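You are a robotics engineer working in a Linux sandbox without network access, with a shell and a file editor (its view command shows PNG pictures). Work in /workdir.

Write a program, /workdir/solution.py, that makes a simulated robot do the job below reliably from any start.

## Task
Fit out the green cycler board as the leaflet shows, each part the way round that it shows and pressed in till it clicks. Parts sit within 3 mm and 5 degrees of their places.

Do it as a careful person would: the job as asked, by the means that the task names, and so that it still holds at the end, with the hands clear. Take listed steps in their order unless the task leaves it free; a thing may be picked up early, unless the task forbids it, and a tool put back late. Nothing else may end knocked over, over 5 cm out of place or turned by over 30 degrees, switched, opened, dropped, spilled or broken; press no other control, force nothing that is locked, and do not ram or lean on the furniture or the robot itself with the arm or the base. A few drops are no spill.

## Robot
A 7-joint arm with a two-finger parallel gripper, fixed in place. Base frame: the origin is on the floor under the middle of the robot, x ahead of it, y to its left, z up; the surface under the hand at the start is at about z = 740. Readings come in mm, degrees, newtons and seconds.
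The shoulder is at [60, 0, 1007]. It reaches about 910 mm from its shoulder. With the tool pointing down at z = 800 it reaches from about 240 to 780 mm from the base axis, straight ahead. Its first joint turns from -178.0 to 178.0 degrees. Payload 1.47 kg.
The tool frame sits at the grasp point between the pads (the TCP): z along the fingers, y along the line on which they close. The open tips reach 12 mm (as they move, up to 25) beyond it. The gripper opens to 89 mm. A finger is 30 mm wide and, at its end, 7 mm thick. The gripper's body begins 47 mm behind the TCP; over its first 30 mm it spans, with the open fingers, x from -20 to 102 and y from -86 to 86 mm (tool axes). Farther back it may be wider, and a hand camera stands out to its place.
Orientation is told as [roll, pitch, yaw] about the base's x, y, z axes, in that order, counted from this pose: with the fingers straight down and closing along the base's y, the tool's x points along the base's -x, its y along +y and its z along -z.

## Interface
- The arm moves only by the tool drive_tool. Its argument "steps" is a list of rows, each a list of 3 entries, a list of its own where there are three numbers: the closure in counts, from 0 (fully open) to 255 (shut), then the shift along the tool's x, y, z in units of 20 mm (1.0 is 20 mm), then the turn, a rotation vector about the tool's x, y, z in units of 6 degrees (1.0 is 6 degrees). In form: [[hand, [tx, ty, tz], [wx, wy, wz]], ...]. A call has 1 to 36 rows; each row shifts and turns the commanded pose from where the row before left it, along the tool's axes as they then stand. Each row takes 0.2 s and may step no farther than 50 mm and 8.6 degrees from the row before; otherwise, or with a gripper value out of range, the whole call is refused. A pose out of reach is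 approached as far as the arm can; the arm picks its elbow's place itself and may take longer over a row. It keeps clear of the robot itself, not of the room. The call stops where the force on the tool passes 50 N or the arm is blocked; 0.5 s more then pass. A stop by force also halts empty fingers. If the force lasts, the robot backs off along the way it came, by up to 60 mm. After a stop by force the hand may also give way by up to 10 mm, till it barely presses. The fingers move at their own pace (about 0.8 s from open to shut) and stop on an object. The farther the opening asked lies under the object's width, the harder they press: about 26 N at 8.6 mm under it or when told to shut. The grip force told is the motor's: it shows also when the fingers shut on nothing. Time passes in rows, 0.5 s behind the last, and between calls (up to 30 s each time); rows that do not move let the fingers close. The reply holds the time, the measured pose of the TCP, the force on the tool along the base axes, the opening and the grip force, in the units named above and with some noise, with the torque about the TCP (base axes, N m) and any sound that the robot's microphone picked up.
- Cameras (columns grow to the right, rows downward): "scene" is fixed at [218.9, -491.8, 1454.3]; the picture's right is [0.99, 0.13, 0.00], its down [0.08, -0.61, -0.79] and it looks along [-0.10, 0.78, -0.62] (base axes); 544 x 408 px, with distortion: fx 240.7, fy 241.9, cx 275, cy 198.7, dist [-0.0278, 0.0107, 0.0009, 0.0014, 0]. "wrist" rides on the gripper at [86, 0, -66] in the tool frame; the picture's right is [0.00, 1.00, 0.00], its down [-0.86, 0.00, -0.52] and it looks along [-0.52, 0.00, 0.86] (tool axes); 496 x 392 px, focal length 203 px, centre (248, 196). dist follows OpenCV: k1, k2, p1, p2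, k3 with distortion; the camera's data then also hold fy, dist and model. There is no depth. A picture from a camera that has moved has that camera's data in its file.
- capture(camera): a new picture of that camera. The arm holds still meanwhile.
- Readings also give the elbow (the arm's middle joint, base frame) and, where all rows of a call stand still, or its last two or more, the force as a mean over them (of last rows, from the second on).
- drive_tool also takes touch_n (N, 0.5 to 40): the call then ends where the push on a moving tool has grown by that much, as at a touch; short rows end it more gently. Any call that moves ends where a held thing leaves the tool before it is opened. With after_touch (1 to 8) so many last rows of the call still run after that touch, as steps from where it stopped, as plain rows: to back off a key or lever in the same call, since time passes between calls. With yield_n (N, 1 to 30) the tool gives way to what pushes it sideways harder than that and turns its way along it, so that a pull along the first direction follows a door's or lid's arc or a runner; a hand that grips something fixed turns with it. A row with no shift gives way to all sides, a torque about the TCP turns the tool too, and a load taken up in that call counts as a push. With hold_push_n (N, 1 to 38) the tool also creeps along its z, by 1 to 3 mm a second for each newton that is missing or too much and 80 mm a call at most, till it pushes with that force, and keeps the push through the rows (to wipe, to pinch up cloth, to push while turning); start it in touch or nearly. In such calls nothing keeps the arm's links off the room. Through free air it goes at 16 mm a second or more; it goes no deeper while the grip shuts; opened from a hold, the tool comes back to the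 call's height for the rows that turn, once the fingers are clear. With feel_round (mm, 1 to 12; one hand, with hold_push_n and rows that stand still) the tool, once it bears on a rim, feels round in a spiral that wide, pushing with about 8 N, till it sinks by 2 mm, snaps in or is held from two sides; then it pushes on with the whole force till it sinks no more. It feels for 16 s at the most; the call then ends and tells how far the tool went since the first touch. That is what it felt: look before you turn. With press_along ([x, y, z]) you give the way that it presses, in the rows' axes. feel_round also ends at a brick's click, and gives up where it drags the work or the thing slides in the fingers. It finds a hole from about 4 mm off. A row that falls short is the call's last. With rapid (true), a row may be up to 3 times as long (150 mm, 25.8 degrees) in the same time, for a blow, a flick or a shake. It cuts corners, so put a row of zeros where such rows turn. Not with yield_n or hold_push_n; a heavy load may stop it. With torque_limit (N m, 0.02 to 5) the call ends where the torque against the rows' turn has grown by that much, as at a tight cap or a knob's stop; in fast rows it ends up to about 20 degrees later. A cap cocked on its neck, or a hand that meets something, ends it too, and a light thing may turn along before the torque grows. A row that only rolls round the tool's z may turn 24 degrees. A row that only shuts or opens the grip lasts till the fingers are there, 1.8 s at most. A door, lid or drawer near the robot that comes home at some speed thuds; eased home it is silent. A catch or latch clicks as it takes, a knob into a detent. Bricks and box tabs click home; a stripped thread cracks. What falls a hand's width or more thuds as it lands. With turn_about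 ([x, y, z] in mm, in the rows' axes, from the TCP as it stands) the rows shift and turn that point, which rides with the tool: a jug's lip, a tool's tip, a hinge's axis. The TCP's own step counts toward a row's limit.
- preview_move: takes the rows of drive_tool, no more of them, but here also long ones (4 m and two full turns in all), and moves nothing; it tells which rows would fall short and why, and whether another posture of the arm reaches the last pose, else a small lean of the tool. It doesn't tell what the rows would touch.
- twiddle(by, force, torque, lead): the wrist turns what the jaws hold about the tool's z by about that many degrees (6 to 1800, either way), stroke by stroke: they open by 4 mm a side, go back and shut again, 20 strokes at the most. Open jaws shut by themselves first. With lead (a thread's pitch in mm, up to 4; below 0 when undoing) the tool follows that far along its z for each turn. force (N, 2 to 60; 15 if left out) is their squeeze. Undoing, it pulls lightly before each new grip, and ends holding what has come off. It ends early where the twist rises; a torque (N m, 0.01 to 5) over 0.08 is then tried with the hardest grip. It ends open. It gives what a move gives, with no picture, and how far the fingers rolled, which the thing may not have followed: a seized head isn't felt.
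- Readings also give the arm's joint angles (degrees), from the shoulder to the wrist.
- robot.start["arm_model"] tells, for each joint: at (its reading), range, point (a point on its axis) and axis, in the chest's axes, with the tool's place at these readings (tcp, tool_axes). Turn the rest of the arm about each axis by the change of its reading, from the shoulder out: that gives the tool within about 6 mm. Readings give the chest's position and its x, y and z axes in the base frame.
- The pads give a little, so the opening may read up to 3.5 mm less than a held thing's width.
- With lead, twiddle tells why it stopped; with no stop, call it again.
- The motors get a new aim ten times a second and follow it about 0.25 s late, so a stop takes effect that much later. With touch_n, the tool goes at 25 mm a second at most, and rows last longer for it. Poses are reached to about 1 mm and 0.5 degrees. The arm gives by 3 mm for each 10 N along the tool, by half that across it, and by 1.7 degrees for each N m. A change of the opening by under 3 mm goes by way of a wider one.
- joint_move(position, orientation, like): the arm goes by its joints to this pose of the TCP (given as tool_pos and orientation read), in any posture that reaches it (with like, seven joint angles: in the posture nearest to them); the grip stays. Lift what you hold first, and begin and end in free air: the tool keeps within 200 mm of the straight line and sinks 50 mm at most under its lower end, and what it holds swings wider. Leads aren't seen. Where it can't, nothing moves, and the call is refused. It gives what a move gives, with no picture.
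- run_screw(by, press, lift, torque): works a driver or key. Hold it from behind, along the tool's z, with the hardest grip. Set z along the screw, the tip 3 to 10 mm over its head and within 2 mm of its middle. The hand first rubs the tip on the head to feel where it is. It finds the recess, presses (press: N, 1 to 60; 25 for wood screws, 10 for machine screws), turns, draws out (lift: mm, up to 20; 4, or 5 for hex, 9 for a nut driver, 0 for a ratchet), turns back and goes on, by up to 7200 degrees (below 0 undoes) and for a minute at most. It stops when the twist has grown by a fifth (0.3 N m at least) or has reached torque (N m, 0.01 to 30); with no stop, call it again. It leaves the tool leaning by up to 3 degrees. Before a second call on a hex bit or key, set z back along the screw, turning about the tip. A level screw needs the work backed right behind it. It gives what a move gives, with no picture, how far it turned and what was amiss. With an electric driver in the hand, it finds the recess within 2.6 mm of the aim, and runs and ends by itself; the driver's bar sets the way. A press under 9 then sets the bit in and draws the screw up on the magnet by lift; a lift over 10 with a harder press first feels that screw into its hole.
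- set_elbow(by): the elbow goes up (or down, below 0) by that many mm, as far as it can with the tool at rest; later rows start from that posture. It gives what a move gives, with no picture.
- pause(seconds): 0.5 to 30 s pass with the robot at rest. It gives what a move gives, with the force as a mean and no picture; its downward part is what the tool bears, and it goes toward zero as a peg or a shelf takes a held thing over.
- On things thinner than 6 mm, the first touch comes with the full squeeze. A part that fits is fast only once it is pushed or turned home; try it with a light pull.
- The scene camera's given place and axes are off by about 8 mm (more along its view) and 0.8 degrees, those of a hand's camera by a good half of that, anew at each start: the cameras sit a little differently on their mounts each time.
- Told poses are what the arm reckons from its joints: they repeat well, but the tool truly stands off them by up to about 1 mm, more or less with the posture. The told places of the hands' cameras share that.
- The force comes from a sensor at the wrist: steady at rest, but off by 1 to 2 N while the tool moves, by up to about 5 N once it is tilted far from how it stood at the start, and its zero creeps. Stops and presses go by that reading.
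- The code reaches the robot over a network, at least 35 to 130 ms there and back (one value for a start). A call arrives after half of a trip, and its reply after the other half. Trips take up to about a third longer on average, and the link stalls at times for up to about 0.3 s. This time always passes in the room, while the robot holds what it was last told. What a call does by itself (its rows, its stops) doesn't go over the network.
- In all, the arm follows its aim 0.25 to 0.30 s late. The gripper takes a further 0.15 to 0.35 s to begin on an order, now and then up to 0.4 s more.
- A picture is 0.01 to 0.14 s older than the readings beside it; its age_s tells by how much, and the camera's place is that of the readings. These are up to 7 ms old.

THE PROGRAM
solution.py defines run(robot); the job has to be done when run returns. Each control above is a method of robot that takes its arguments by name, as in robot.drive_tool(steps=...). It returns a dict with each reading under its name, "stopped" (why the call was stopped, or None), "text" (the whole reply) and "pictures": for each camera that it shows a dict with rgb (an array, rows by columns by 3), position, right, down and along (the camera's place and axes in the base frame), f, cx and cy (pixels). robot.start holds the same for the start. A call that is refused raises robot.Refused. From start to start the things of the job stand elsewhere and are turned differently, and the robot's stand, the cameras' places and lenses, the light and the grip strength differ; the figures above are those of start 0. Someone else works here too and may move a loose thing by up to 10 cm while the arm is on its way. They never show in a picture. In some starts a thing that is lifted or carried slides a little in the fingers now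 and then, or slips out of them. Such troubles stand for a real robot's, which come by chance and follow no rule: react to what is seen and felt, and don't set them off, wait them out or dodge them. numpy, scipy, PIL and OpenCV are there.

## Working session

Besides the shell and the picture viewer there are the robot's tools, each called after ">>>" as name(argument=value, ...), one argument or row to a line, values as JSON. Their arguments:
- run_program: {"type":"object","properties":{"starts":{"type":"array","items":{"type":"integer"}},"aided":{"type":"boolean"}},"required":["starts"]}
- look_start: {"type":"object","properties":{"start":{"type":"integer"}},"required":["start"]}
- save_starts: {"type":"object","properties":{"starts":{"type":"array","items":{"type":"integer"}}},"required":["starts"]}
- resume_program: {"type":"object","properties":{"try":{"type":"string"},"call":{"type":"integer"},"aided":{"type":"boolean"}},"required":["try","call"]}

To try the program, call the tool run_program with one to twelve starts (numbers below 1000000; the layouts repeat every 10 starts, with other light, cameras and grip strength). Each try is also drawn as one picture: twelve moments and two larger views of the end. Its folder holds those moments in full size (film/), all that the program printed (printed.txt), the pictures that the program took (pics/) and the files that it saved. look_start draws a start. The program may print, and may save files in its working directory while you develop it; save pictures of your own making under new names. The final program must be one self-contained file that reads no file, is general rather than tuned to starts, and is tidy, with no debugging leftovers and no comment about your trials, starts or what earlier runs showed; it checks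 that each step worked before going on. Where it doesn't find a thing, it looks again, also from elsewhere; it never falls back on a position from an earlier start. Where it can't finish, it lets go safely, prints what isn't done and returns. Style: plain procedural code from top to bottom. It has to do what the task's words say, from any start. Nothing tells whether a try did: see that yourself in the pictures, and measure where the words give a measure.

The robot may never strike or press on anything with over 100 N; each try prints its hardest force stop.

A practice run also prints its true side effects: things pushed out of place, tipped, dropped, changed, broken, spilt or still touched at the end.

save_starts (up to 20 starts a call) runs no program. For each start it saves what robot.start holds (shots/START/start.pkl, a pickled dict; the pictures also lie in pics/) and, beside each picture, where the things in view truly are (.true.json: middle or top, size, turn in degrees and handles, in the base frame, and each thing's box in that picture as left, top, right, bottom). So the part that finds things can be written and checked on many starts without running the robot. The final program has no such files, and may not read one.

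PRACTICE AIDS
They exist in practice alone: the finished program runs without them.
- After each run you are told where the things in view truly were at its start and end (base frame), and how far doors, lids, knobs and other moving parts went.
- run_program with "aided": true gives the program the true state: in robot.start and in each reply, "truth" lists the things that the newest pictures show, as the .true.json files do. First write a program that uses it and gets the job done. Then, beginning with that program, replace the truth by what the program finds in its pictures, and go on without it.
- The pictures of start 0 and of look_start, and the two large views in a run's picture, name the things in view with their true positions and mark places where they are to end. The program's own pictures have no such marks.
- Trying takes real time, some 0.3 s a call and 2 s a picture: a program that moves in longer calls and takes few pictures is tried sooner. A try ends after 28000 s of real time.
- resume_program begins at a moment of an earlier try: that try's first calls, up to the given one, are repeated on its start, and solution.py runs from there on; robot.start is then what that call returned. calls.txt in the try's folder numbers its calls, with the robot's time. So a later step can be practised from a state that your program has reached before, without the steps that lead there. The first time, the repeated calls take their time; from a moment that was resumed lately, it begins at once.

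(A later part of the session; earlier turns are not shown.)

```bash
cd /workdir; cat src/j_grips.py
```

```text
# ---------------------------------------------------------------- choosing grips

GAPS = ((5.0, 0.0), (2.5, 0.8))
SETTING_DOWN = 3.0
FACES = np.array([turn("x", 0), turn("x", -90), turn("x", 90), turn("y", 90), turn("y", -90), turn("x", 180)])


def grips_of(shape):
    """The ways to hold a part: the tool's pose in the part's frame, the width that it closes on, a number that is shared by grips
    with the same direction, and how poor the hold is for carrying and for pressing."""
    body, rows = shape.body, []
    pins = [b for b in shape.solids[1:] if b.half[0] > 3.5 and b.mid[1] == 0]
    for k in (0,) + (() if shape.round else (1,)) + ((2,) if pins or shape.round else ()):
        side, up = np.delete(np.eye(3), k, 0)
        width, middle = 2 * body.half[k] + shape.pins * (k == 2), body.mid - UP * shape.pins / 2 * (k == 2)
        barrel = shape.round and k == 0
        along, high = np.meshgrid(spread(3 if barrel else body.half @ side, 1), spread(body.half @ up, 1))
        face = along.reshape(-1, 1) * side + high.reshape(-1, 1) * up
        face = face[np.hypot(face[:, 0], face[:, 1]) < body.half[0]] if shape.round else face
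        for angle, hand in itertools.product(range(0, 360, 10), (1, -1)):
            z, y = np.sin(np.radians(angle)) * side - np.cos(np.radians(angle)) * up, hand * np.eye(3)[k]
            R = np.stack([np.cross(y, z), y, z], 1)
            reach = body.half[0] if shape.round and k == 2 else np.abs(z) @ body.half
            for tip, aside in itertools.product(np.arange(3.5 - reach, min(reach + 8, 33 - reach), 1.25), range(-24, 25, 4)):
                under = face[(face @ z < tip - 0.5) & (np.abs(face @ R[:, 0] - aside) < 14.5)]
                firm = np.sqrt(len(under) * (2 if barrel else 1))
                if firm > 4.5 and (k < 2 or not pins or any(b.mid @ z < tip - 1.5 and abs(b.mid @ R[:, 0] - aside) < 13 for b in pins)):
                    lever = abs(under.mean(0) @ side) * (3 if barrel else 1)
                    carry = (9 / firm) ** 2 + np.linalg.norm(under.mean(0)) / 40 + abs(aside) / 60 + width / 150 + 1.5 * (k == 2)
                    press = carry + (12 / firm) ** 2 + (lever / (0.3 * firm)) ** 2 if k < 2 else np.inf
                    rows.append((pose(R, middle + R @ (aside, 0, tip - fingertip(width))), width, 1000 * k + 2 * angle + hand + 1, carry, press))
    return SimpleNamespace(**dict(zip(("tools", "widths", "ways", "carry", "press"), map(np.array, zip(*rows)))))


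def tilt_of(tools):
    return np.degrees(np.arccos((-tools[..., 2, 2]).clip(-1, 1)))


def way_out(tools):
    """The direction in which the fingers leave a part: as near to straight up as they can slide along its faces."""
    return unit(UP - tools[..., :3, 1] * tools[..., 2:3, 1])


def raised(tools, by):
    tools = tools.copy()
    tools[..., :3, 3] += by * way_out(tools)
    return tools


def awkwardness(tools, widths):
    """The least that these poses of the hand cost on open ground: more the more they lean, infinite where they would meet that ground."""
    costs = (tilt_of(tools) / 55) ** 2 + (np.degrees(np.arcsin(np.abs(tools[:, 2, 1]).clip(0, 1))) / 35) ** 2
    for width in np.unique(widths):
        for points, margin in ((finger_points(width, 99), 0.8), (body_points(width + 10), 5)):
            outer = points[ConvexHull(points).vertices]
            costs[(widths == width) & ((tools[:, 2, :3] @ outer.T).min(1) + tools[:, 2, 3] < S.board[2, 3] + margin)] = np.inf
    return np.where(tilt_of(tools) < 66, costs, np.inf)


def within_reach(tools, ways, costs):
    """The costs, raised by the arm's strain, and infinite for each direction of grip that it cannot take up with something to spare."""
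    ways = ways * 100 + (np.linalg.norm(tools[:, :2, 3], axis=1).clip(740, 1100) - 740) // 6
    usable = np.flatnonzero(np.isfinite(costs))
    kinds, first = np.unique(ways[usable], return_index=True)
    if len(kinds) == 0:
        return costs
    far = raised(tools[usable[first]], 30)
    far[:, :2, 3] += 6 * unit(far[:, :2, 3])
    joints, good = postures(far)
    strains = np.where(good & (arm_depths(joints) < -30), strain(joints, far), np.inf)
    return costs + strains[np.searchsorted(kinds, ways).clip(0, len(kinds) - 1)]


def squeeze_in(room, tools, widths, spans):
    """What it costs to bring the fingers to these poses among the things in the room, and how wide they open there.
    They must clear a span, and close to a width."""
    costs, openings = np.full(len(tools), np.inf), np.zeros(len(tools))
    for width, span in np.unique(np.column_stack([widths, np.maximum(widths, np.ceil(spans - 0.3))]), axis=0):
        some = np.flatnonzero((widths == width) & (np.maximum(widths, np.ceil(spans - 0.3)) == span))
        some = some[depths_in(room.fingers, tools[some], finger_points(span + 3, 16))[:, 0] < 0]
        shut = crowding(room, tools[some], width)
        some, shut = some[np.isfinite(shut)], shut[np.isfinite(shut)]
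        for gap, price in GAPS if len(some) and span < 80 else ():
            cost = np.maximum(shut, crowding(room, tools[some], span + 2 * gap)) + price
            askew = np.isfinite(cost) & (np.abs(tools[some, 2, 1]) > 0.08)
            for back in (8, 18, 35) if askew.any() else ():
                cost[askew] = np.maximum(cost[askew], crowding(room, raised(tools[some[askew]], back), span + 2 * gap, 5))
            better = cost < costs[some]
            costs[some[better]], openings[some[better]] = cost[better], span + 2 * gap
    for failed in S.failures:
        costs += 2.5 * ((angle_between(tools, failed) < 17) & (np.linalg.norm((tools - failed)[:, :3, 3], axis=1) < 25))
    return costs, openings


def cheapest(room, least, widths, *ends):
    """Gives the cost, the number and the openings of the grips that fit in at each end (tool poses and spans), cheapest first."""
    order, pool = np.argsort(least)[:np.isfinite(least).sum()], []
    for first in range(0, len(order), 150):
        some = order[first:first + 150]
        while pool and pool[0][0] <= least[some[0]] + 0.15:
            yield heapq.heappop(pool)
        costs, openings = least[some], np.zeros((len(some), len(ends)))
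        for n, (tools, spans) in enumerate(ends):
            alive = np.isfinite(costs)
            cost, openings[alive, n] = squeeze_in(room, tools[some[alive]], widths[some[alive]], spans[some[alive]])
            costs[alive] += cost
        for cost, number, opening in zip(costs, some, openings):
            if np.isfinite(cost):
                heapq.heappush(pool, (cost, number, tuple(opening)))
    yield from sorted(pool)


def options(grips, poses, prices):
    """The grips that are possible on open ground for a part at any of these poses, with the least that each costs."""
    parts = []
    for n, T in enumerate(poses):
        some = np.flatnonzero(np.isfinite(prices) & (grips.tools[:, :3, 2] @ T[2, :3] < -0.4))
        tools = T @ grips.tools[some]
        least = awkwardness(tools, grips.widths[some]) + prices[some]
        parts.append([column[np.isfinite(least)] for column in (tools, some, grips.ways[some] + 10000 * n, least, np.full(len(some), n))])
    tools, numbers, ways, least, which = map(np.concatenate, zip(*parts))
    return SimpleNamespace(tools=tools, numbers=numbers, least=within_reach(tools, ways, least), which=which, widths=grips.widths[numbers])


def pick_options(part, grips, skews):
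    """The grips on a part where it lies. A part that is taken askew is held by two edges, or turns in between the fingers."""
    shape, middle, T = part.shape, shift(middle_of(part)), part.pose
    poses, prices = [middle @ turn("z", skew) @ inv(middle) @ T for skew in skews], [(skew / 13) ** 2 + 0.7 * (skew != 0) for skew in skews]
    if shape.round and abs(T[2, 2]) > 0.9:
        poses, prices = [T @ turn("z", a) for a in range(0, 180, 15)], np.zeros(12)
    elif shape.round:
        poses = [U @ turn("z", np.degrees(np.arctan2(-T[2, 0], T[2, 1]))) for U in poses]
    found = options(grips, poses, 0 * grips.carry)
    found.least += np.array(prices)[found.which]
    across = np.einsum("nj,nkj->nk", found.tools[:, :3, 1], apply(T, shape.corners if not shape.round else shape.rim)[None] - found.tools[:, None, :3, 3])
    found.spans = 2 * np.abs(across).max(1)
    return found


def steady_faces(shape):
    return FACES[1:3] if shape.name.endswith("fuse") else FACES[[0, 1, 5]] if shape.round else FACES


def resting_on(shape, face, place, yaw=0.0):
    """The pose of a part that lies on one of its faces at a place."""
    T = turn("z", yaw) @ face @ shift(-shape.body.mid)
    return shift(place - UP * apply(T, shape.corners)[:, 2].min()) @ T


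def straight_in(room, picks, seats):
    """The best move that takes a part to its seat in one grip."""
    order = np.lexsort((seats.least, seats.numbers))
    first, last = (np.searchsorted(seats.numbers[order], picks.numbers, side) for side in ("left", "right"))
    one = np.concatenate([np.flatnonzero(first + k < last) for k in range(6)])
    two = order[np.concatenate([first[first + k < last] + k for k in range(6)])]
    for cost, n, openings in cheapest(room, picks.least[one] + seats.least[two], picks.widths[one], (picks.tools[one], picks.spans[one]), (seats.tools[two], picks.widths[one])):
        return SimpleNamespace(cost=cost, pick=picks.tools[one[n]], number=picks.numbers[one[n]], openings=openings, place=shift(0, 0, 2) @ seats.tools[two[n]], seated=True)
    return None


def by_way_of_rest(room, part, others, picks, seats, limit):
    """The best move that sets a part down, in the open, in such a way that it can be taken from there to its seat."""
    shape, grips = part.shape, S.grips[part.shape.name]
    faces = steady_faces(shape)
    lying = [awkwardness(resting_on(shape, face, S.board[:3, 3]) @ grips.tools, grips.widths) for face in faces]
    onward, empty = [], room_for([])
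    for flat in lying:
        cost, n, _ = next(cheapest(empty, seats.least + flat[seats.numbers], seats.widths, (seats.tools, seats.widths)), (np.inf, 0, ()))
        onward.append((cost, seats.numbers[n]))
    onward = [min([direct] + [(SETTING_DOWN + (flat + other + grips.carry).min() + further[0], (flat + other + grips.carry).argmin())
                              for other, further in zip(lying, onward)]) for flat, direct in zip(lying, onward)]
    totals = np.array([flat + cost for flat, (cost, _) in zip(lying, onward)])
    least = picks.least + (SETTING_DOWN + grips.carry + totals.min(0))[picks.numbers]
    for cost, n, openings in itertools.islice(cheapest(room, np.where(least < limit, least, np.inf), picks.widths, (picks.tools, picks.spans)), 0, 60, 12):
        face = totals[:, picks.numbers[n]].argmin()
        rest = choose_rest(room, part, others, faces[face], *((grips.tools[k], grips.widths[k]) for k in (picks.numbers[n], onward[face][1])))
        if rest is not None and cost < limit:
            return SimpleNamespace(cost=cost, pick=picks.tools[n], number=picks.numbers[n], openings=(openings[0], rest[1]), place=rest[0], seated=False)
    return None


def choose_rest(room, part, others, face, *grips):
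    """Where to set a part down in the first of two grips so that the second can follow: the tool's pose and its opening."""
    clear = np.linalg.norm(part.shape.body.half) + 12
    places = [place for place in S.rests if all(np.linalg.norm((place - middle_of(other))[:2]) > clear + np.linalg.norm(other.shape.body.half) for other in others)]
    if not places:
        return None
    poses = np.array([resting_on(part.shape, face, place, yaw + 15) for place in places for yaw in range(0, 360, 30)])
    (first, width), (second, next_width) = ((poses @ tool, np.full(len(poses), across)) for tool, across in grips)
    least = (np.linalg.norm(poses[:, :2, 3] - S.board[:2, 3], axis=1) + np.linalg.norm(poses[:, :2, 3] - middle_of(part)[:2], axis=1)) / 1500
    least = least + np.abs(np.linalg.norm(poses[:, :2, 3], axis=1) - 540) / 400 + squeeze_in(room, second, next_width, next_width)[0]
    for tools in (first, second):
        least = within_reach(tools, np.arange(len(poses)), least)
    for _, n, openings in cheapest(room, least, width, (first, width)):
        return first[n], openings[0]
    return None


def plan_move(part, seat, others, aside=False):
    """The best next move of a part: straight into its seat, or else (or to put it aside) to a rest."""
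    shape, room = part.shape, room_for(placed(others))
    if shape.name not in S.grips:
        S.grips[shape.name] = grips_of(shape)
    grips, best = S.grips[shape.name], None
    seats = options(grips, [shift(0, 0, -2) @ seat @ turn("z", a) for a in shape.fits], grips.press)
    seats.least += (tilt_of(seats.tools) / 45) ** 2
    for skews, enough in (((0,), 5.5), ((-24, -12, 12, 24), 0)):
        picks = pick_options(part, grips, skews)
        plan = None if aside or skews[0] else straight_in(room, picks, seats)
        best = plan if best is None or (plan is not None and plan.cost < best.cost) else best
        if best is None or best.cost > SETTING_DOWN + 1.5:
            best = by_way_of_rest(room, part, others, picks, seats, np.inf if best is None else best.cost) or best
        if best is not None and (best.cost < enough or (not best.seated and squeeze_in(room, best.pick[None], *[grips.widths[[best.number]]] * 2)[0][0] < 1)):
            break
    return best


def pinches(part, R):
    """The ways to get some of a part between pads that are turned like this: rows of the tool's pose, the width and the pose to which the part
    turns between them, the span that they must clear, and how poor the hold is."""
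    skin, body, middle = part.shape.skins[1], part.shape.body, middle_of(part)
    on_body = (np.abs(skin[:, :3] - body.mid) < body.half + 0.01).all(1)
    points, normals = apply(part.pose, skin[:, :3]) - middle, skin[:, 3:6] @ part.pose[:3, :3].T
    (x, y, z), facing = (points @ R).T, normals @ R[:, 1] * on_body
    aside, tip = (column.reshape(-1, 1) for column in np.meshgrid(range(-24, 25, 4), z[on_body].min() + np.array([4, 6, 8, 10, 13, 17, 22])))
    under = (np.abs(x - aside) < 14.5) & (z < tip - 0.5)
    firm = np.minimum(under @ (skin[:, 6] * (facing > 0.8)), under @ (skin[:, 6] * (facing < -0.8)))
    swept = (z < tip + 1.5) & ((x - aside > -17) | (R[2, 0] < -0.1)) & ((x - aside < 17) | (R[2, 0] > 0.1))
    normal, skew = normals[facing.argmax()], np.degrees(np.arccos(min(facing.max(), 1)))
    width, square = np.ptp(points[on_body] @ normal).round(), turn(np.cross(normal, R[:, 1]) + 1e-9, skew) @ shift(-middle) @ part.pose
    for n in np.flatnonzero(firm > 16):
        low, high = y[swept[n]].min(), y[swept[n]].max()
        tool = pose(R, middle + R @ (aside[n, 0], (low + high) / 2, tip[n, 0] - fingertip(width)))
        yield tool, width, shift(middle + R[:, 1] * (low + high) / 2) @ square, high - low, 60 / firm[n] + (skew / 20) ** 2 + abs(aside[n, 0]) / 40


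def plan_pinch(part, others):
    """The best way to lift out a part that offers none of the plain grips."""
    turns = [(turn("z", toward) @ turn("y", lean) @ turn("z", roll))[:3, :3] @ FINGERS_DOWN
             for lean in (0, 15, 30, 45) for toward in range(0, 360 if lean else 1, 30) for roll in range(0, 360, 15)]
    rows = [(*row, way) for way, R in enumerate(turns) if abs(R[2, 1]) < 0.55 for row in pinches(part, R)]
    tools, widths, squares, spans, prices, ways = map(np.array, zip(*rows))
    least = within_reach(tools, ways, awkwardness(tools, widths) + prices)
    for cost, n, openings in cheapest(room_for(placed(others)), least, widths, (tools, spans - 1)):
        return SimpleNamespace(cost=cost, pick=tools[n], width=widths[n], grip=inv(squares[n]) @ tools[n], openings=openings, seated=False)
    return None
```

```bash
cd /workdir; cat src/e_arm.py src/c_hand.py; cat src/h_room.py
```

```text
# ---------------------------------------------------------------- the arm

FINGERS_DOWN = np.diag([-1.0, 1.0, -1.0])
CAMERA_IN_TOOL = (86.4, 0, -66.2)
COUNTS, OPENINGS = (255, 220, 190, 160, 130, 100, 50, 0), (0, 11.9, 22.7, 32.8, 43.9, 54, 72, 88.9)


def read_arm(start):
    arm, chest = start["arm_model"], pose(np.array(start["chest axes"]).T, start["chest position"])
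    axes = unit(np.array(arm["axis"]) @ chest[:3, :3].T)
    tool = chest @ pose(Rotation.from_matrix(np.array(arm["tool_axes"]).T).as_matrix(), arm["tcp"])
    return SimpleNamespace(at=np.radians(arm["at"]), range=np.radians(arm["range"]), points=apply(chest, arm["point"]), axes=axes,
                           cross=np.cross(np.eye(3), axes[:, None]), tool=tool)


def forward(joints):
    """For each row of joint angles: the tool's pose, and a point and the direction of each joint's axis."""
    arm = S.arm
    T, points, axes = np.tile(np.eye(4), (len(joints), 1, 1)), [], []
    for k, change in enumerate((joints - arm.at).T[:, :, None, None]):
        points.append(T[:, :3, :3] @ arm.points[k] + T[:, :3, 3])
        axes.append(T[:, :3, :3] @ arm.axes[k])
        T[:, :3, :3] = T[:, :3, :3] @ (np.eye(3) + np.sin(change) * arm.cross[k] + (1 - np.cos(change)) * (arm.cross[k] @ arm.cross[k]))
        T[:, :3, 3] = points[-1] - T[:, :3, :3] @ arm.points[k]
    return T @ arm.tool, np.stack(points, 1), np.stack(axes, 1)


def bearing_of(tools):
    return np.arctan2(tools[:, 1, 3] - S.arm.points[0, 1], tools[:, 0, 3] - S.arm.points[0, 0])


def from_column(tools):
    """How far the wrist behind each tool pose is from the column that the arm stands on."""
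    wrist = tools[:, :3, 3] - 270 * tools[:, :3, 2] - S.arm.points[0]
    return np.hypot(np.linalg.norm(wrist[:, :2], axis=1), wrist[:, 2].clip(0))


def solve_joints(tools, joints, rounds=40):
    """Joint angles near the given ones that reach the tool poses with the elbow up, and whether they do."""
    bearing = bearing_of(tools)
    low, high = (S.arm.range + (0.12, -0.12)).T
    for n in range(rounds):
        reached, points, axes = forward(joints)
        turned = Rotation.from_matrix(tools[:, :3, :3] @ reached[:, :3, :3].transpose(0, 2, 1)).as_rotvec()
        error = np.hstack([(tools - reached)[:, :3, 3] / 300, turned])
        J = np.concatenate([np.cross(axes, reached[:, None, :3, 3] - points) / 300, axes], 2)
        wish = np.zeros_like(joints)
        if n < rounds - 8:
            wish[:, 0], wish[:, 2] = 0.2 * (bearing - joints[:, 0]), -0.2 * joints[:, 2]
        for _ in range(2):
            rest = error[..., None] - J.transpose(0, 2, 1) @ wish[..., None]
            step = wish + (J @ np.linalg.solve(J.transpose(0, 2, 1) @ J + 1e-3 * np.eye(6), rest))[..., 0]
            J[((joints <= low) & (step < 0)) | ((joints >= high) & (step > 0))] = 0
        step *= 0.5 / np.maximum(np.abs(step).max(1, keepdims=True), 0.5)
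        joints = np.clip(joints + step, low, high)
    return joints, (np.linalg.norm(error, axis=1) < 2e-3) & (from_column(tools) > 200)


def strain(joints, tools):
    """How far postures are from plain ones: the elbow over the line to the tool, the joints clear of their stops, the wrist clear of the column."""
    near_stops = (0.45 - np.abs(joints[..., None] - S.arm.range)).clip(0).sum((1, 2)) + (-0.5 - joints[:, 5]).clip(0) + 4 * (joints[:, 3] - 2.8).clip(0)
    twisted = (joints[:, 0] - bearing_of(tools)) ** 2 + 0.3 * joints[:, 2] ** 2 + 0.1 * joints[:, 4] ** 2
    return twisted + 2 * near_stops + (290 - from_column(tools)).clip(0) / 8


def postures(tools):
    """A plain posture for each tool pose, and whether there is one."""
    seeds = np.array([[[bearing, 0, 0, 1.6, 0, 1.4, roll] for roll in (-1.8, 1.8)] for bearing in bearing_of(tools)])
    joints, good = solve_joints(np.repeat(tools, 2, 0), seeds.reshape(-1, 7))
    best = np.where(good, strain(joints, np.repeat(tools, 2, 0)), np.inf).reshape(-1, 2).argmin(1) + 2 * np.arange(len(tools))
    return joints[best], good[best]


def take_reading(reply):
    S.tool = pose(Rotation.from_euler("xyz", reply["orientation"], degrees=True).as_matrix() @ FINGERS_DOWN, reply["tool_pos"] + S.bias)
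    S.joints, S.opening, S.force, S.torque = np.radians(reply["joint angles"]), reply["opening"], np.array(reply["ft_force"]), np.array(reply["ft_torque"])
    heard, S.stopped = str(reply.get("heard")), reply["stopped"] or ""
    S.latched += heard.count("snap") + heard.count("click") - heard.count("pop")
    S.jolts += "passed its limit" in S.stopped or "blocked" in S.stopped
    if reply["stopped"] or reply.get("heard"): note("   >", str(reply["stopped"]).split(";")[0].replace("the force on the tool", "F")[:70], reply.get("heard"), S.force.round(1), S.opening)  #DEV
    return reply


def rows_through(goals, stride):
    rows, here = [], S.tool
    for goal in goals:
        whole = offset(here, goal)
        n = int(max(1, np.ceil(np.linalg.norm(whole[:3]) / stride), np.ceil(np.degrees(np.linalg.norm(whole[3:])) / 8)))
        between = nudged(here, np.arange(n + 1)[:, None] / n * whole)
        rows += [[S.closure, (step[:3] / 20).tolist(), (np.degrees(step[3:]) / 6).tolist()] for step in offset(between[:-1], between[1:])] + still(1)
        here = goal
    return rows


def still(count):
    return [[S.closure, [0, 0, 0], [0, 0, 0]]] * count


def drive(rows, **options):
    for first in range(0, len(rows), 36):
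        reply = take_reading(S.robot.drive_tool(steps=rows[first:first + 36], **options))
        if reply["stopped"]:
            break
    return reply


def move(*goals, stride=30, **options):
    """Takes the tool through these poses on straight lines."""
    return drive(rows_through(goals, stride), **options)


def settle(goal, within=0.3):
    """Takes out what is left between the tool and a pose that it has all but reached."""
    for _ in range(4):
        left = offset(S.tool, goal)
        if np.linalg.norm(left[:3]) < within and np.degrees(np.linalg.norm(left[3:])) < within:
            break
        move(goal)


def aim_opening(width):
    S.closure = int(round(np.interp(width, OPENINGS, COUNTS)))


def set_opening(width):
    aim_opening(width)
    drive(still(1))
    drive(still(2))


def swing(goal, joints):
    angles = Rotation.from_matrix(goal[:3, :3] @ FINGERS_DOWN).as_euler("xyz", degrees=True)
    return take_reading(S.robot.joint_move(position=(goal[:3, 3] - S.bias).tolist(), orientation=angles.tolist(), like=np.degrees(joints).tolist()))


def photograph():
    drive(still(1))
    return view_of(S.robot.capture(camera="wrist")["pictures"]["wrist"])


def view_of(picture):
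    """A picture of the hand camera, made ready for measuring. The tool's readings are brought into line with the camera's place."""
    S.pictures += 1
    drift = (picture["position"] - apply(S.tool, CAMERA_IN_TOOL)).clip(-2, 2) / min(S.pictures, 10)
    S.bias, S.tool = S.bias + drift, shift(drift) @ S.tool
    view = SimpleNamespace(rgb=picture["rgb"], f=picture["f"], centre=np.array([picture["cx"], picture["cy"]]) - 0.5, lens=None,
                           told=camera_pose(picture), tool=S.tool, opening=S.opening)
    view.cam = view.told @ S.mount
    view.depth = hand_depths(view)
    keep(view)  #DEV
    return view


# ---------------------------------------------------------------- the hand

def fingertip(opening):
    """How far the tips reach beyond the TCP: the fingers swing on 55 mm links."""
    return np.sqrt(55 ** 2 - (opening / 2 - 9) ** 2) - 29.9


def finger_outlines(opening):
    """Half width and outline (y and z in the tool's frame) of a finger's plate, its rib, and its two links."""
    y, z = opening / 2, fingertip(opening)
    return [(15, [(y, z), (y + 6.3, z), (y + 6.3, z - 40), (y, z - 40)]),
            (8.5, [(y + 6, z - 11.5), (y + 14, z - 11.5), (y + 14, z - 42), (y + 6, z - 42)]),
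            (18, [(y + 3, z - 44), (y + 14, z - 38), (y + 34, z - 60), (42, -95), (12, -76)]),
            (9, [(y + 14, z - 40), (y + 33, z - 56), (y + 47, z - 75), (45, -95), (35, -70)])]


def hand_depths(view):
    """A depth picture of the hand, to tell what it hides."""
    depths = np.full(view.rgb.shape[:2], 1e6, np.float32)
    to_camera = inv(view.cam) @ view.tool
    for wide, outline in finger_outlines(view.opening)[::-1]:
        for side in (1, -1):
            pixel, _ = project(view, apply(to_camera, [(x, side * y, z) for x in (-wide, wide) for y, z in outline]))
            cv2.fillConvexPoly(depths, cv2.convexHull(np.int32(pixel.round())), 1.0)
    pixel, _ = project(view, apply(to_camera, (22, 0, -47)))
    depths[int(pixel[1]):] = 1
    return cv2.erode(depths, np.ones((5, 5), np.uint8))


# ---------------------------------------------------------------- room for the hand

MAP_LOW, MAP_SIZE = np.array([-680, -360]), (760, 1240)
FINGER_MARGINS, BODY_MARGINS = (0.5, 1.5, 3, 5), (3, 5, 8, 12)


def height_map(things, heights):
    """A map of heights over the bench, by the square mm, with these things added."""
    heights = heights.copy()
    for shape, T in things:
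        M = inv(S.board) @ T
        for piece in shape.solids:
            corners = apply(M, corners_of(piece.mid, piece.half))[:, :2] - MAP_LOW
            low, high = (np.clip(edge, 0, MAP_SIZE[::-1]).astype(int) for edge in (corners.min(0), corners.max(0) + 2))
            x, y = np.meshgrid(np.arange(low[0], high[0]) + MAP_LOW[0], np.arange(low[1], high[1]) + MAP_LOW[1])
            sky = apply(inv(M), np.stack([x, y, np.full(x.shape, 500)], -1))
            patch = heights[low[1]:high[1], low[0]:high[0]]
            np.maximum(patch, 500 - cast(sky, np.broadcast_to(np.float32(-M[2, :3]), sky.shape), piece), out=patch)
    return heights


def widened(heights, margins):
    return np.stack([cv2.dilate(heights, np.ones((2 * int(margin) + 1,) * 2, np.uint8)) for margin in margins], -1)


def lay_ground():
    """Maps the things that stay where they are."""
    S.heights = height_map(S.fixtures + placed(S.fitted), np.zeros(MAP_SIZE, np.float32))
    S.ground_high, S.ground_low = (spread_out(S.heights, np.ones((5, 5), np.uint8)) for spread_out in (cv2.dilate, cv2.erode))
    busy = np.maximum(S.heights, S.clutter.clip(0, 100))
    S.air_for_hand, S.air_for_arm = widened(np.maximum(busy, 54), [15])[..., 0] + 10, widened(np.maximum(busy, 25 * on_bench()), [50])[..., 0] + 60


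def room_for(things):
    """The heights that the fingers and the rest of the hand must stay over, for each of their margins."""
    heights = height_map(things, S.heights)
    return SimpleNamespace(heights=heights, fingers=widened(heights, FINGER_MARGINS) + 0.8, body=widened(heights, BODY_MARGINS) + np.float32(BODY_MARGINS),
                           clutter=S.clutter)


def shell(x, y, z, step):
    """Points on the faces of the block that spans these three ranges."""
    axes = [np.linspace(low, high, int(np.ceil(abs(high - low) / step)) + 1) for low, high in (x, y, z)]
    points = np.stack(np.meshgrid(*axes), -1).reshape(-1, 3)
    return points[((points == points.min(0)) | (points == points.max(0))).any(1)]


def finger_points(opening, step):
    y, z = opening / 2, fingertip(opening)
    one = np.vstack([shell((-15, 15), (y, y + 6.3), (z, z - 15), step), shell((-15, 15), (y, y + 6.3), (z - 20, z - 40), 2 * step),
                     shell((-8.5, 8.5), (y + 7, y + 14), (z - 11.5, z - 42), 2 * step)])
    return np.vstack([one, one * (1, -1, 1)])


def body_points(opening):
    links = np.array([(x, *(np.multiply(a, 1 - t) + np.multiply(b, t))) for wide, outline in finger_outlines(opening)[2:] for x in (-wide, 0, wide)
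                      for a, b in zip(outline[:3], outline[1:4]) for t in (0, 0.25, 0.5, 0.75)])
    return np.vstack([links, links * (1, -1, 1), PALM])


PALM = np.vstack([shell((-22, 22), (-50, 50), (-47, -48), 14), shell((-28, 28), (-50, 50), (-85, -86), 14), shell((-35, 35), (-50, 50), (-120, -150), 25),
                  shell((-56, -28), (-16, 16), (-83, -125), 16), shell((68, 106), (-13, 13), (-62, -110), 14), shell((35, 68), (-13, 13), (-105, -130), 26),
                  [(45 * np.cos(a), 45 * np.sin(a), z) for a in np.arange(12) * np.pi / 6 for z in range(-190, -300, -25)]])


def depths_in(levels, tools, points):
    """For each pose of the tool, how deep these points of it reach into a map of heights, or into each of a stack of maps."""
    places = apply(np.float32(inv(S.board) @ tools), points)
    cells = (places[..., :2] - MAP_LOW + 0.5).astype(int)
    heights = levels[cells[..., 1].clip(0, MAP_SIZE[0] - 1), cells[..., 0].clip(0, MAP_SIZE[1] - 1)]
    return (heights - places[..., 2].reshape(places.shape[:2] + (1,) * (levels.ndim - 2))).max(1, initial=-1e6)


def crowding(room, tools, opening, step=3.0):
    """For each pose of the hand: 0 with room to spare, more the nearer it comes to things, infinite where it would touch them."""
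    fingers, body = finger_points(opening, step), body_points(opening)
    near = np.hstack([depths_in(room.fingers, tools, fingers), depths_in(room.body, tools, body)]) > 0
    unsure = depths_in(room.clutter, tools, fingers).clip(0) / 12 + (depths_in(room.clutter, tools, body) + 5).clip(0) / 4
    return np.where(near[:, 0] | near[:, 4], np.inf, near @ (0, 1.2, 0.5, 0.2, 0, 0.6, 0.3, 0.15) + unsure)


def arm_depths(joints):
    """For each posture, how far the wrist and the forearm are too low over what lies under them."""
    points = forward(joints)[1]
    return np.max([depths_in(S.air_for_arm, np.array([shift(place) for place in points[:, 5] + t * (points[:, 3] - points[:, 5])]), np.zeros((1, 3)))
                   for t in (0, 0.25, 0.5)], 0)


def hand_and_load():
    """Points that outline the hand and what it holds, in the tool's frame."""
    load = [apply(S.load, S.held.shape.corners)] if S.held else []
    return np.vstack([finger_points(S.opening, 99), finger_points(np.interp(S.closure, COUNTS[::-1], OPENINGS[::-1]), 99), body_points(OPENINGS[-1]), *load])


def aloft(tool):
    """A pose straight above this one, in which the hand and what it holds are clear of the parts on the bench and on the board."""
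    return shift(0, 0, max(0, S.board[2, 3] + 76 - apply(tool, hand_and_load())[:, 2].min())) @ tool


def upright(tool, share):
    """A pose with this share of its lean taken out."""
    return shift(tool[:3, 3]) @ turn(np.cross(tool[:3, 2], -UP) + 1e-9, share * tilt_of(tool)) @ pose(tool[:3, :3])


def porches(tool, joints):
    """Ways from a pose to where the arm can swing: straight up, then perhaps forward, away from the leaflet, and upright.
    Each with its length, its poses, and the posture at its end."""
    ways, outline = [], hand_and_load()
    clutter, back = widened(S.clutter.clip(0, 100), [10])[..., 0] + 10, apply(inv(S.board), tool[:3, 3])[1]
    for forth in np.unique((back - np.array([300, 90, 20, -50, -120])).clip(0)):
        line = np.array([shift(-t * S.board[:3, 1]) @ aloft(tool) for t in np.linspace(0, forth, 12)])
        least = depths_in(clutter, line, outline).max().clip(0)
        for higher, share in itertools.product((0, 30, 80), (0, 0.5, 1) if tilt_of(tool) > 15 else (0,)):
            over, front = shift(0, 0, least + higher) @ line[[0, -1]]
            ways.append((forth + 1.5 * higher + 200 * share, [over, front, upright(front, share)]))
    ends, good = solve_joints(np.array([poses[-1] for _, poses in ways]), np.tile(joints, (len(ways), 1)), 20)
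    return [SimpleNamespace(length=length, poses=poses, joints=end) for (length, poses), end, fine in zip(ways, ends, good) if fine]


def pass_through(poses):
    """Takes the tool through these poses, leaving out those that it is at already. Whether it came to the last."""
    steps = [pose_after for before, pose_after in zip([S.tool, *poses], poses) if not alike(before, pose_after, 1.5)]
    if steps:
        move(*steps)
    return alike(S.tool, poses[-1], 3)


def can_swing(start, end):
    """Whether the arm stays well clear of everything as it goes by its joints from one posture to another."""
    joints = np.linspace(start, end, 8 + int(np.abs(end - start).max() / 0.06))
    return depths_in(S.air_for_hand, forward(joints)[0], hand_and_load()).max() < 0 and arm_depths(joints).max() < 0


def alike(one, other, within):
    return np.linalg.norm((one - other)[:3, 3]) < within and angle_between(one, other) < within


def swing_across(goal, joints):
    """Goes by the joints to a pose, in shorter stages where a long one is refused, and by rows where a short one is. Whether it got there."""
    left, refusals = 1 + int(np.abs(joints - S.joints).max() / 2.1), 0
    while left:
        posture = S.joints + (joints - S.joints) / left
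        tool = goal if left == 1 else forward(posture[None])[0][0]
        try:
            stopped = swing(tool, posture)["stopped"]
        except S.robot.Refused:
            note("refused", left, np.degrees(S.joints).round(), np.degrees(posture).round())  #DEV
            refusals += 1
            if refusals < 5 and np.abs(posture - S.joints).max() > 0.3:
                left *= 2
                continue
            stopped = move(tool, stride=5, touch_n=12)["stopped"] or not can_swing(S.joints, joints)
        if stopped:
            return False
        left -= 1
    return True


def route(outs, ins):
    """The shortest way out and way in between which the arm can swing, if need be by way of a high, plain posture."""
    pairs = sorted(itertools.product(outs, ins), key=lambda pair: pair[0].length + pair[1].length)
    for out, into in pairs:
        if out.length + into.length < 330 and can_swing(out.joints, into.joints):
            return out, [], into
    if pairs:
        ends = np.array([end.joints for end in pairs[0]])
        high = np.r_[bearing_of(forward(ends)[0]).mean(), np.radians((-15, 0, 115, 0, 80)), ends[:, 6].mean()]
        out, into = (next((end for end in sorted(some, key=lambda end: end.length) if can_swing(end.joints, high)), None) for some in (outs, ins))
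        if out and into:
            return out, [high], into
    return None, [], None


def unfold():
    """Takes the tool up, to the front and upright, out of a posture from which the arm cannot swing."""
    over, (x, y, _) = aloft(S.tool), apply(inv(S.board), S.tool[:3, 3])
    front = shift(S.board[:3, 1] * min(-40 - y, 0) + 30 * UP) @ over
    note("unfold", np.degrees(S.joints).round())  #DEV
    pass_through([over, front, pose(upright(over, 1)[:3, :3], apply(S.board, (np.clip(x, -250, 250), -40, 240)))])


def can_follow(goal):
    return "every row is in reach" in S.robot.preview_move(steps=rows_through([goal], 10))["text"]


def sidestep():
    """Where the arm cannot take the tool straight up, leads it up slantwise. Whether it did."""
    outward = np.r_[unit(S.tool[:2, 3] - S.arm.points[0, :2]), 0]
    for degrees in () if can_follow(shift(30 * UP) @ S.tool) else (0, 180, 90, -90):
        goal = shift(apply(turn("z", degrees), 40 * outward) + 20 * UP) @ S.tool
        if can_follow(goal):
            note("sidestep", degrees)  #DEV
            return not move(goal, stride=5, touch_n=6)["stopped"]
    return False


def travel(goal, joints=None):
    """Takes the tool up, across and down to a pose. Whether it got there."""
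    if np.linalg.norm((S.tool - goal)[:2, 3]) < 12 and angle_between(S.tool, goal) < 12:
        return pass_through([goal])
    ins, S.stopped = porches(goal, postures(goal[None])[0][0] if joints is None else joints), ""
    for _ in range(6 if ins else 0):
        start, outs = S.tool, porches(S.tool, S.joints)
        for out in outs:
            out.joints = S.joints if alike(out.poses[-1], S.tool, 2) else out.joints
        out, high, into = route(outs, ins)
        if out is None and S.tool[2, 3] < S.board[2, 3] + 220:
            unfold()
        elif out and pass_through(out.poses) and can_swing(S.joints, [*high, into.joints][0]):
            arrived = all(swing_across(forward(posture[None])[0][0], posture) for posture in high) and swing_across(into.poses[-1], into.joints)
            if out.length + into.length > 200 or high or np.abs(S.joints - into.joints).max() > 0.3: note("way", round(out.length), round(into.length), "high" * len(high), np.degrees(S.joints - into.joints).round())  #DEV
            return arrived and pass_through([*into.poses[::-1], goal])
        if S.stopped or (alike(S.tool, start, 3) and not sidestep()):
            break
    note("no way", spot(S.tool), spot(goal))  #DEV
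    return False
```

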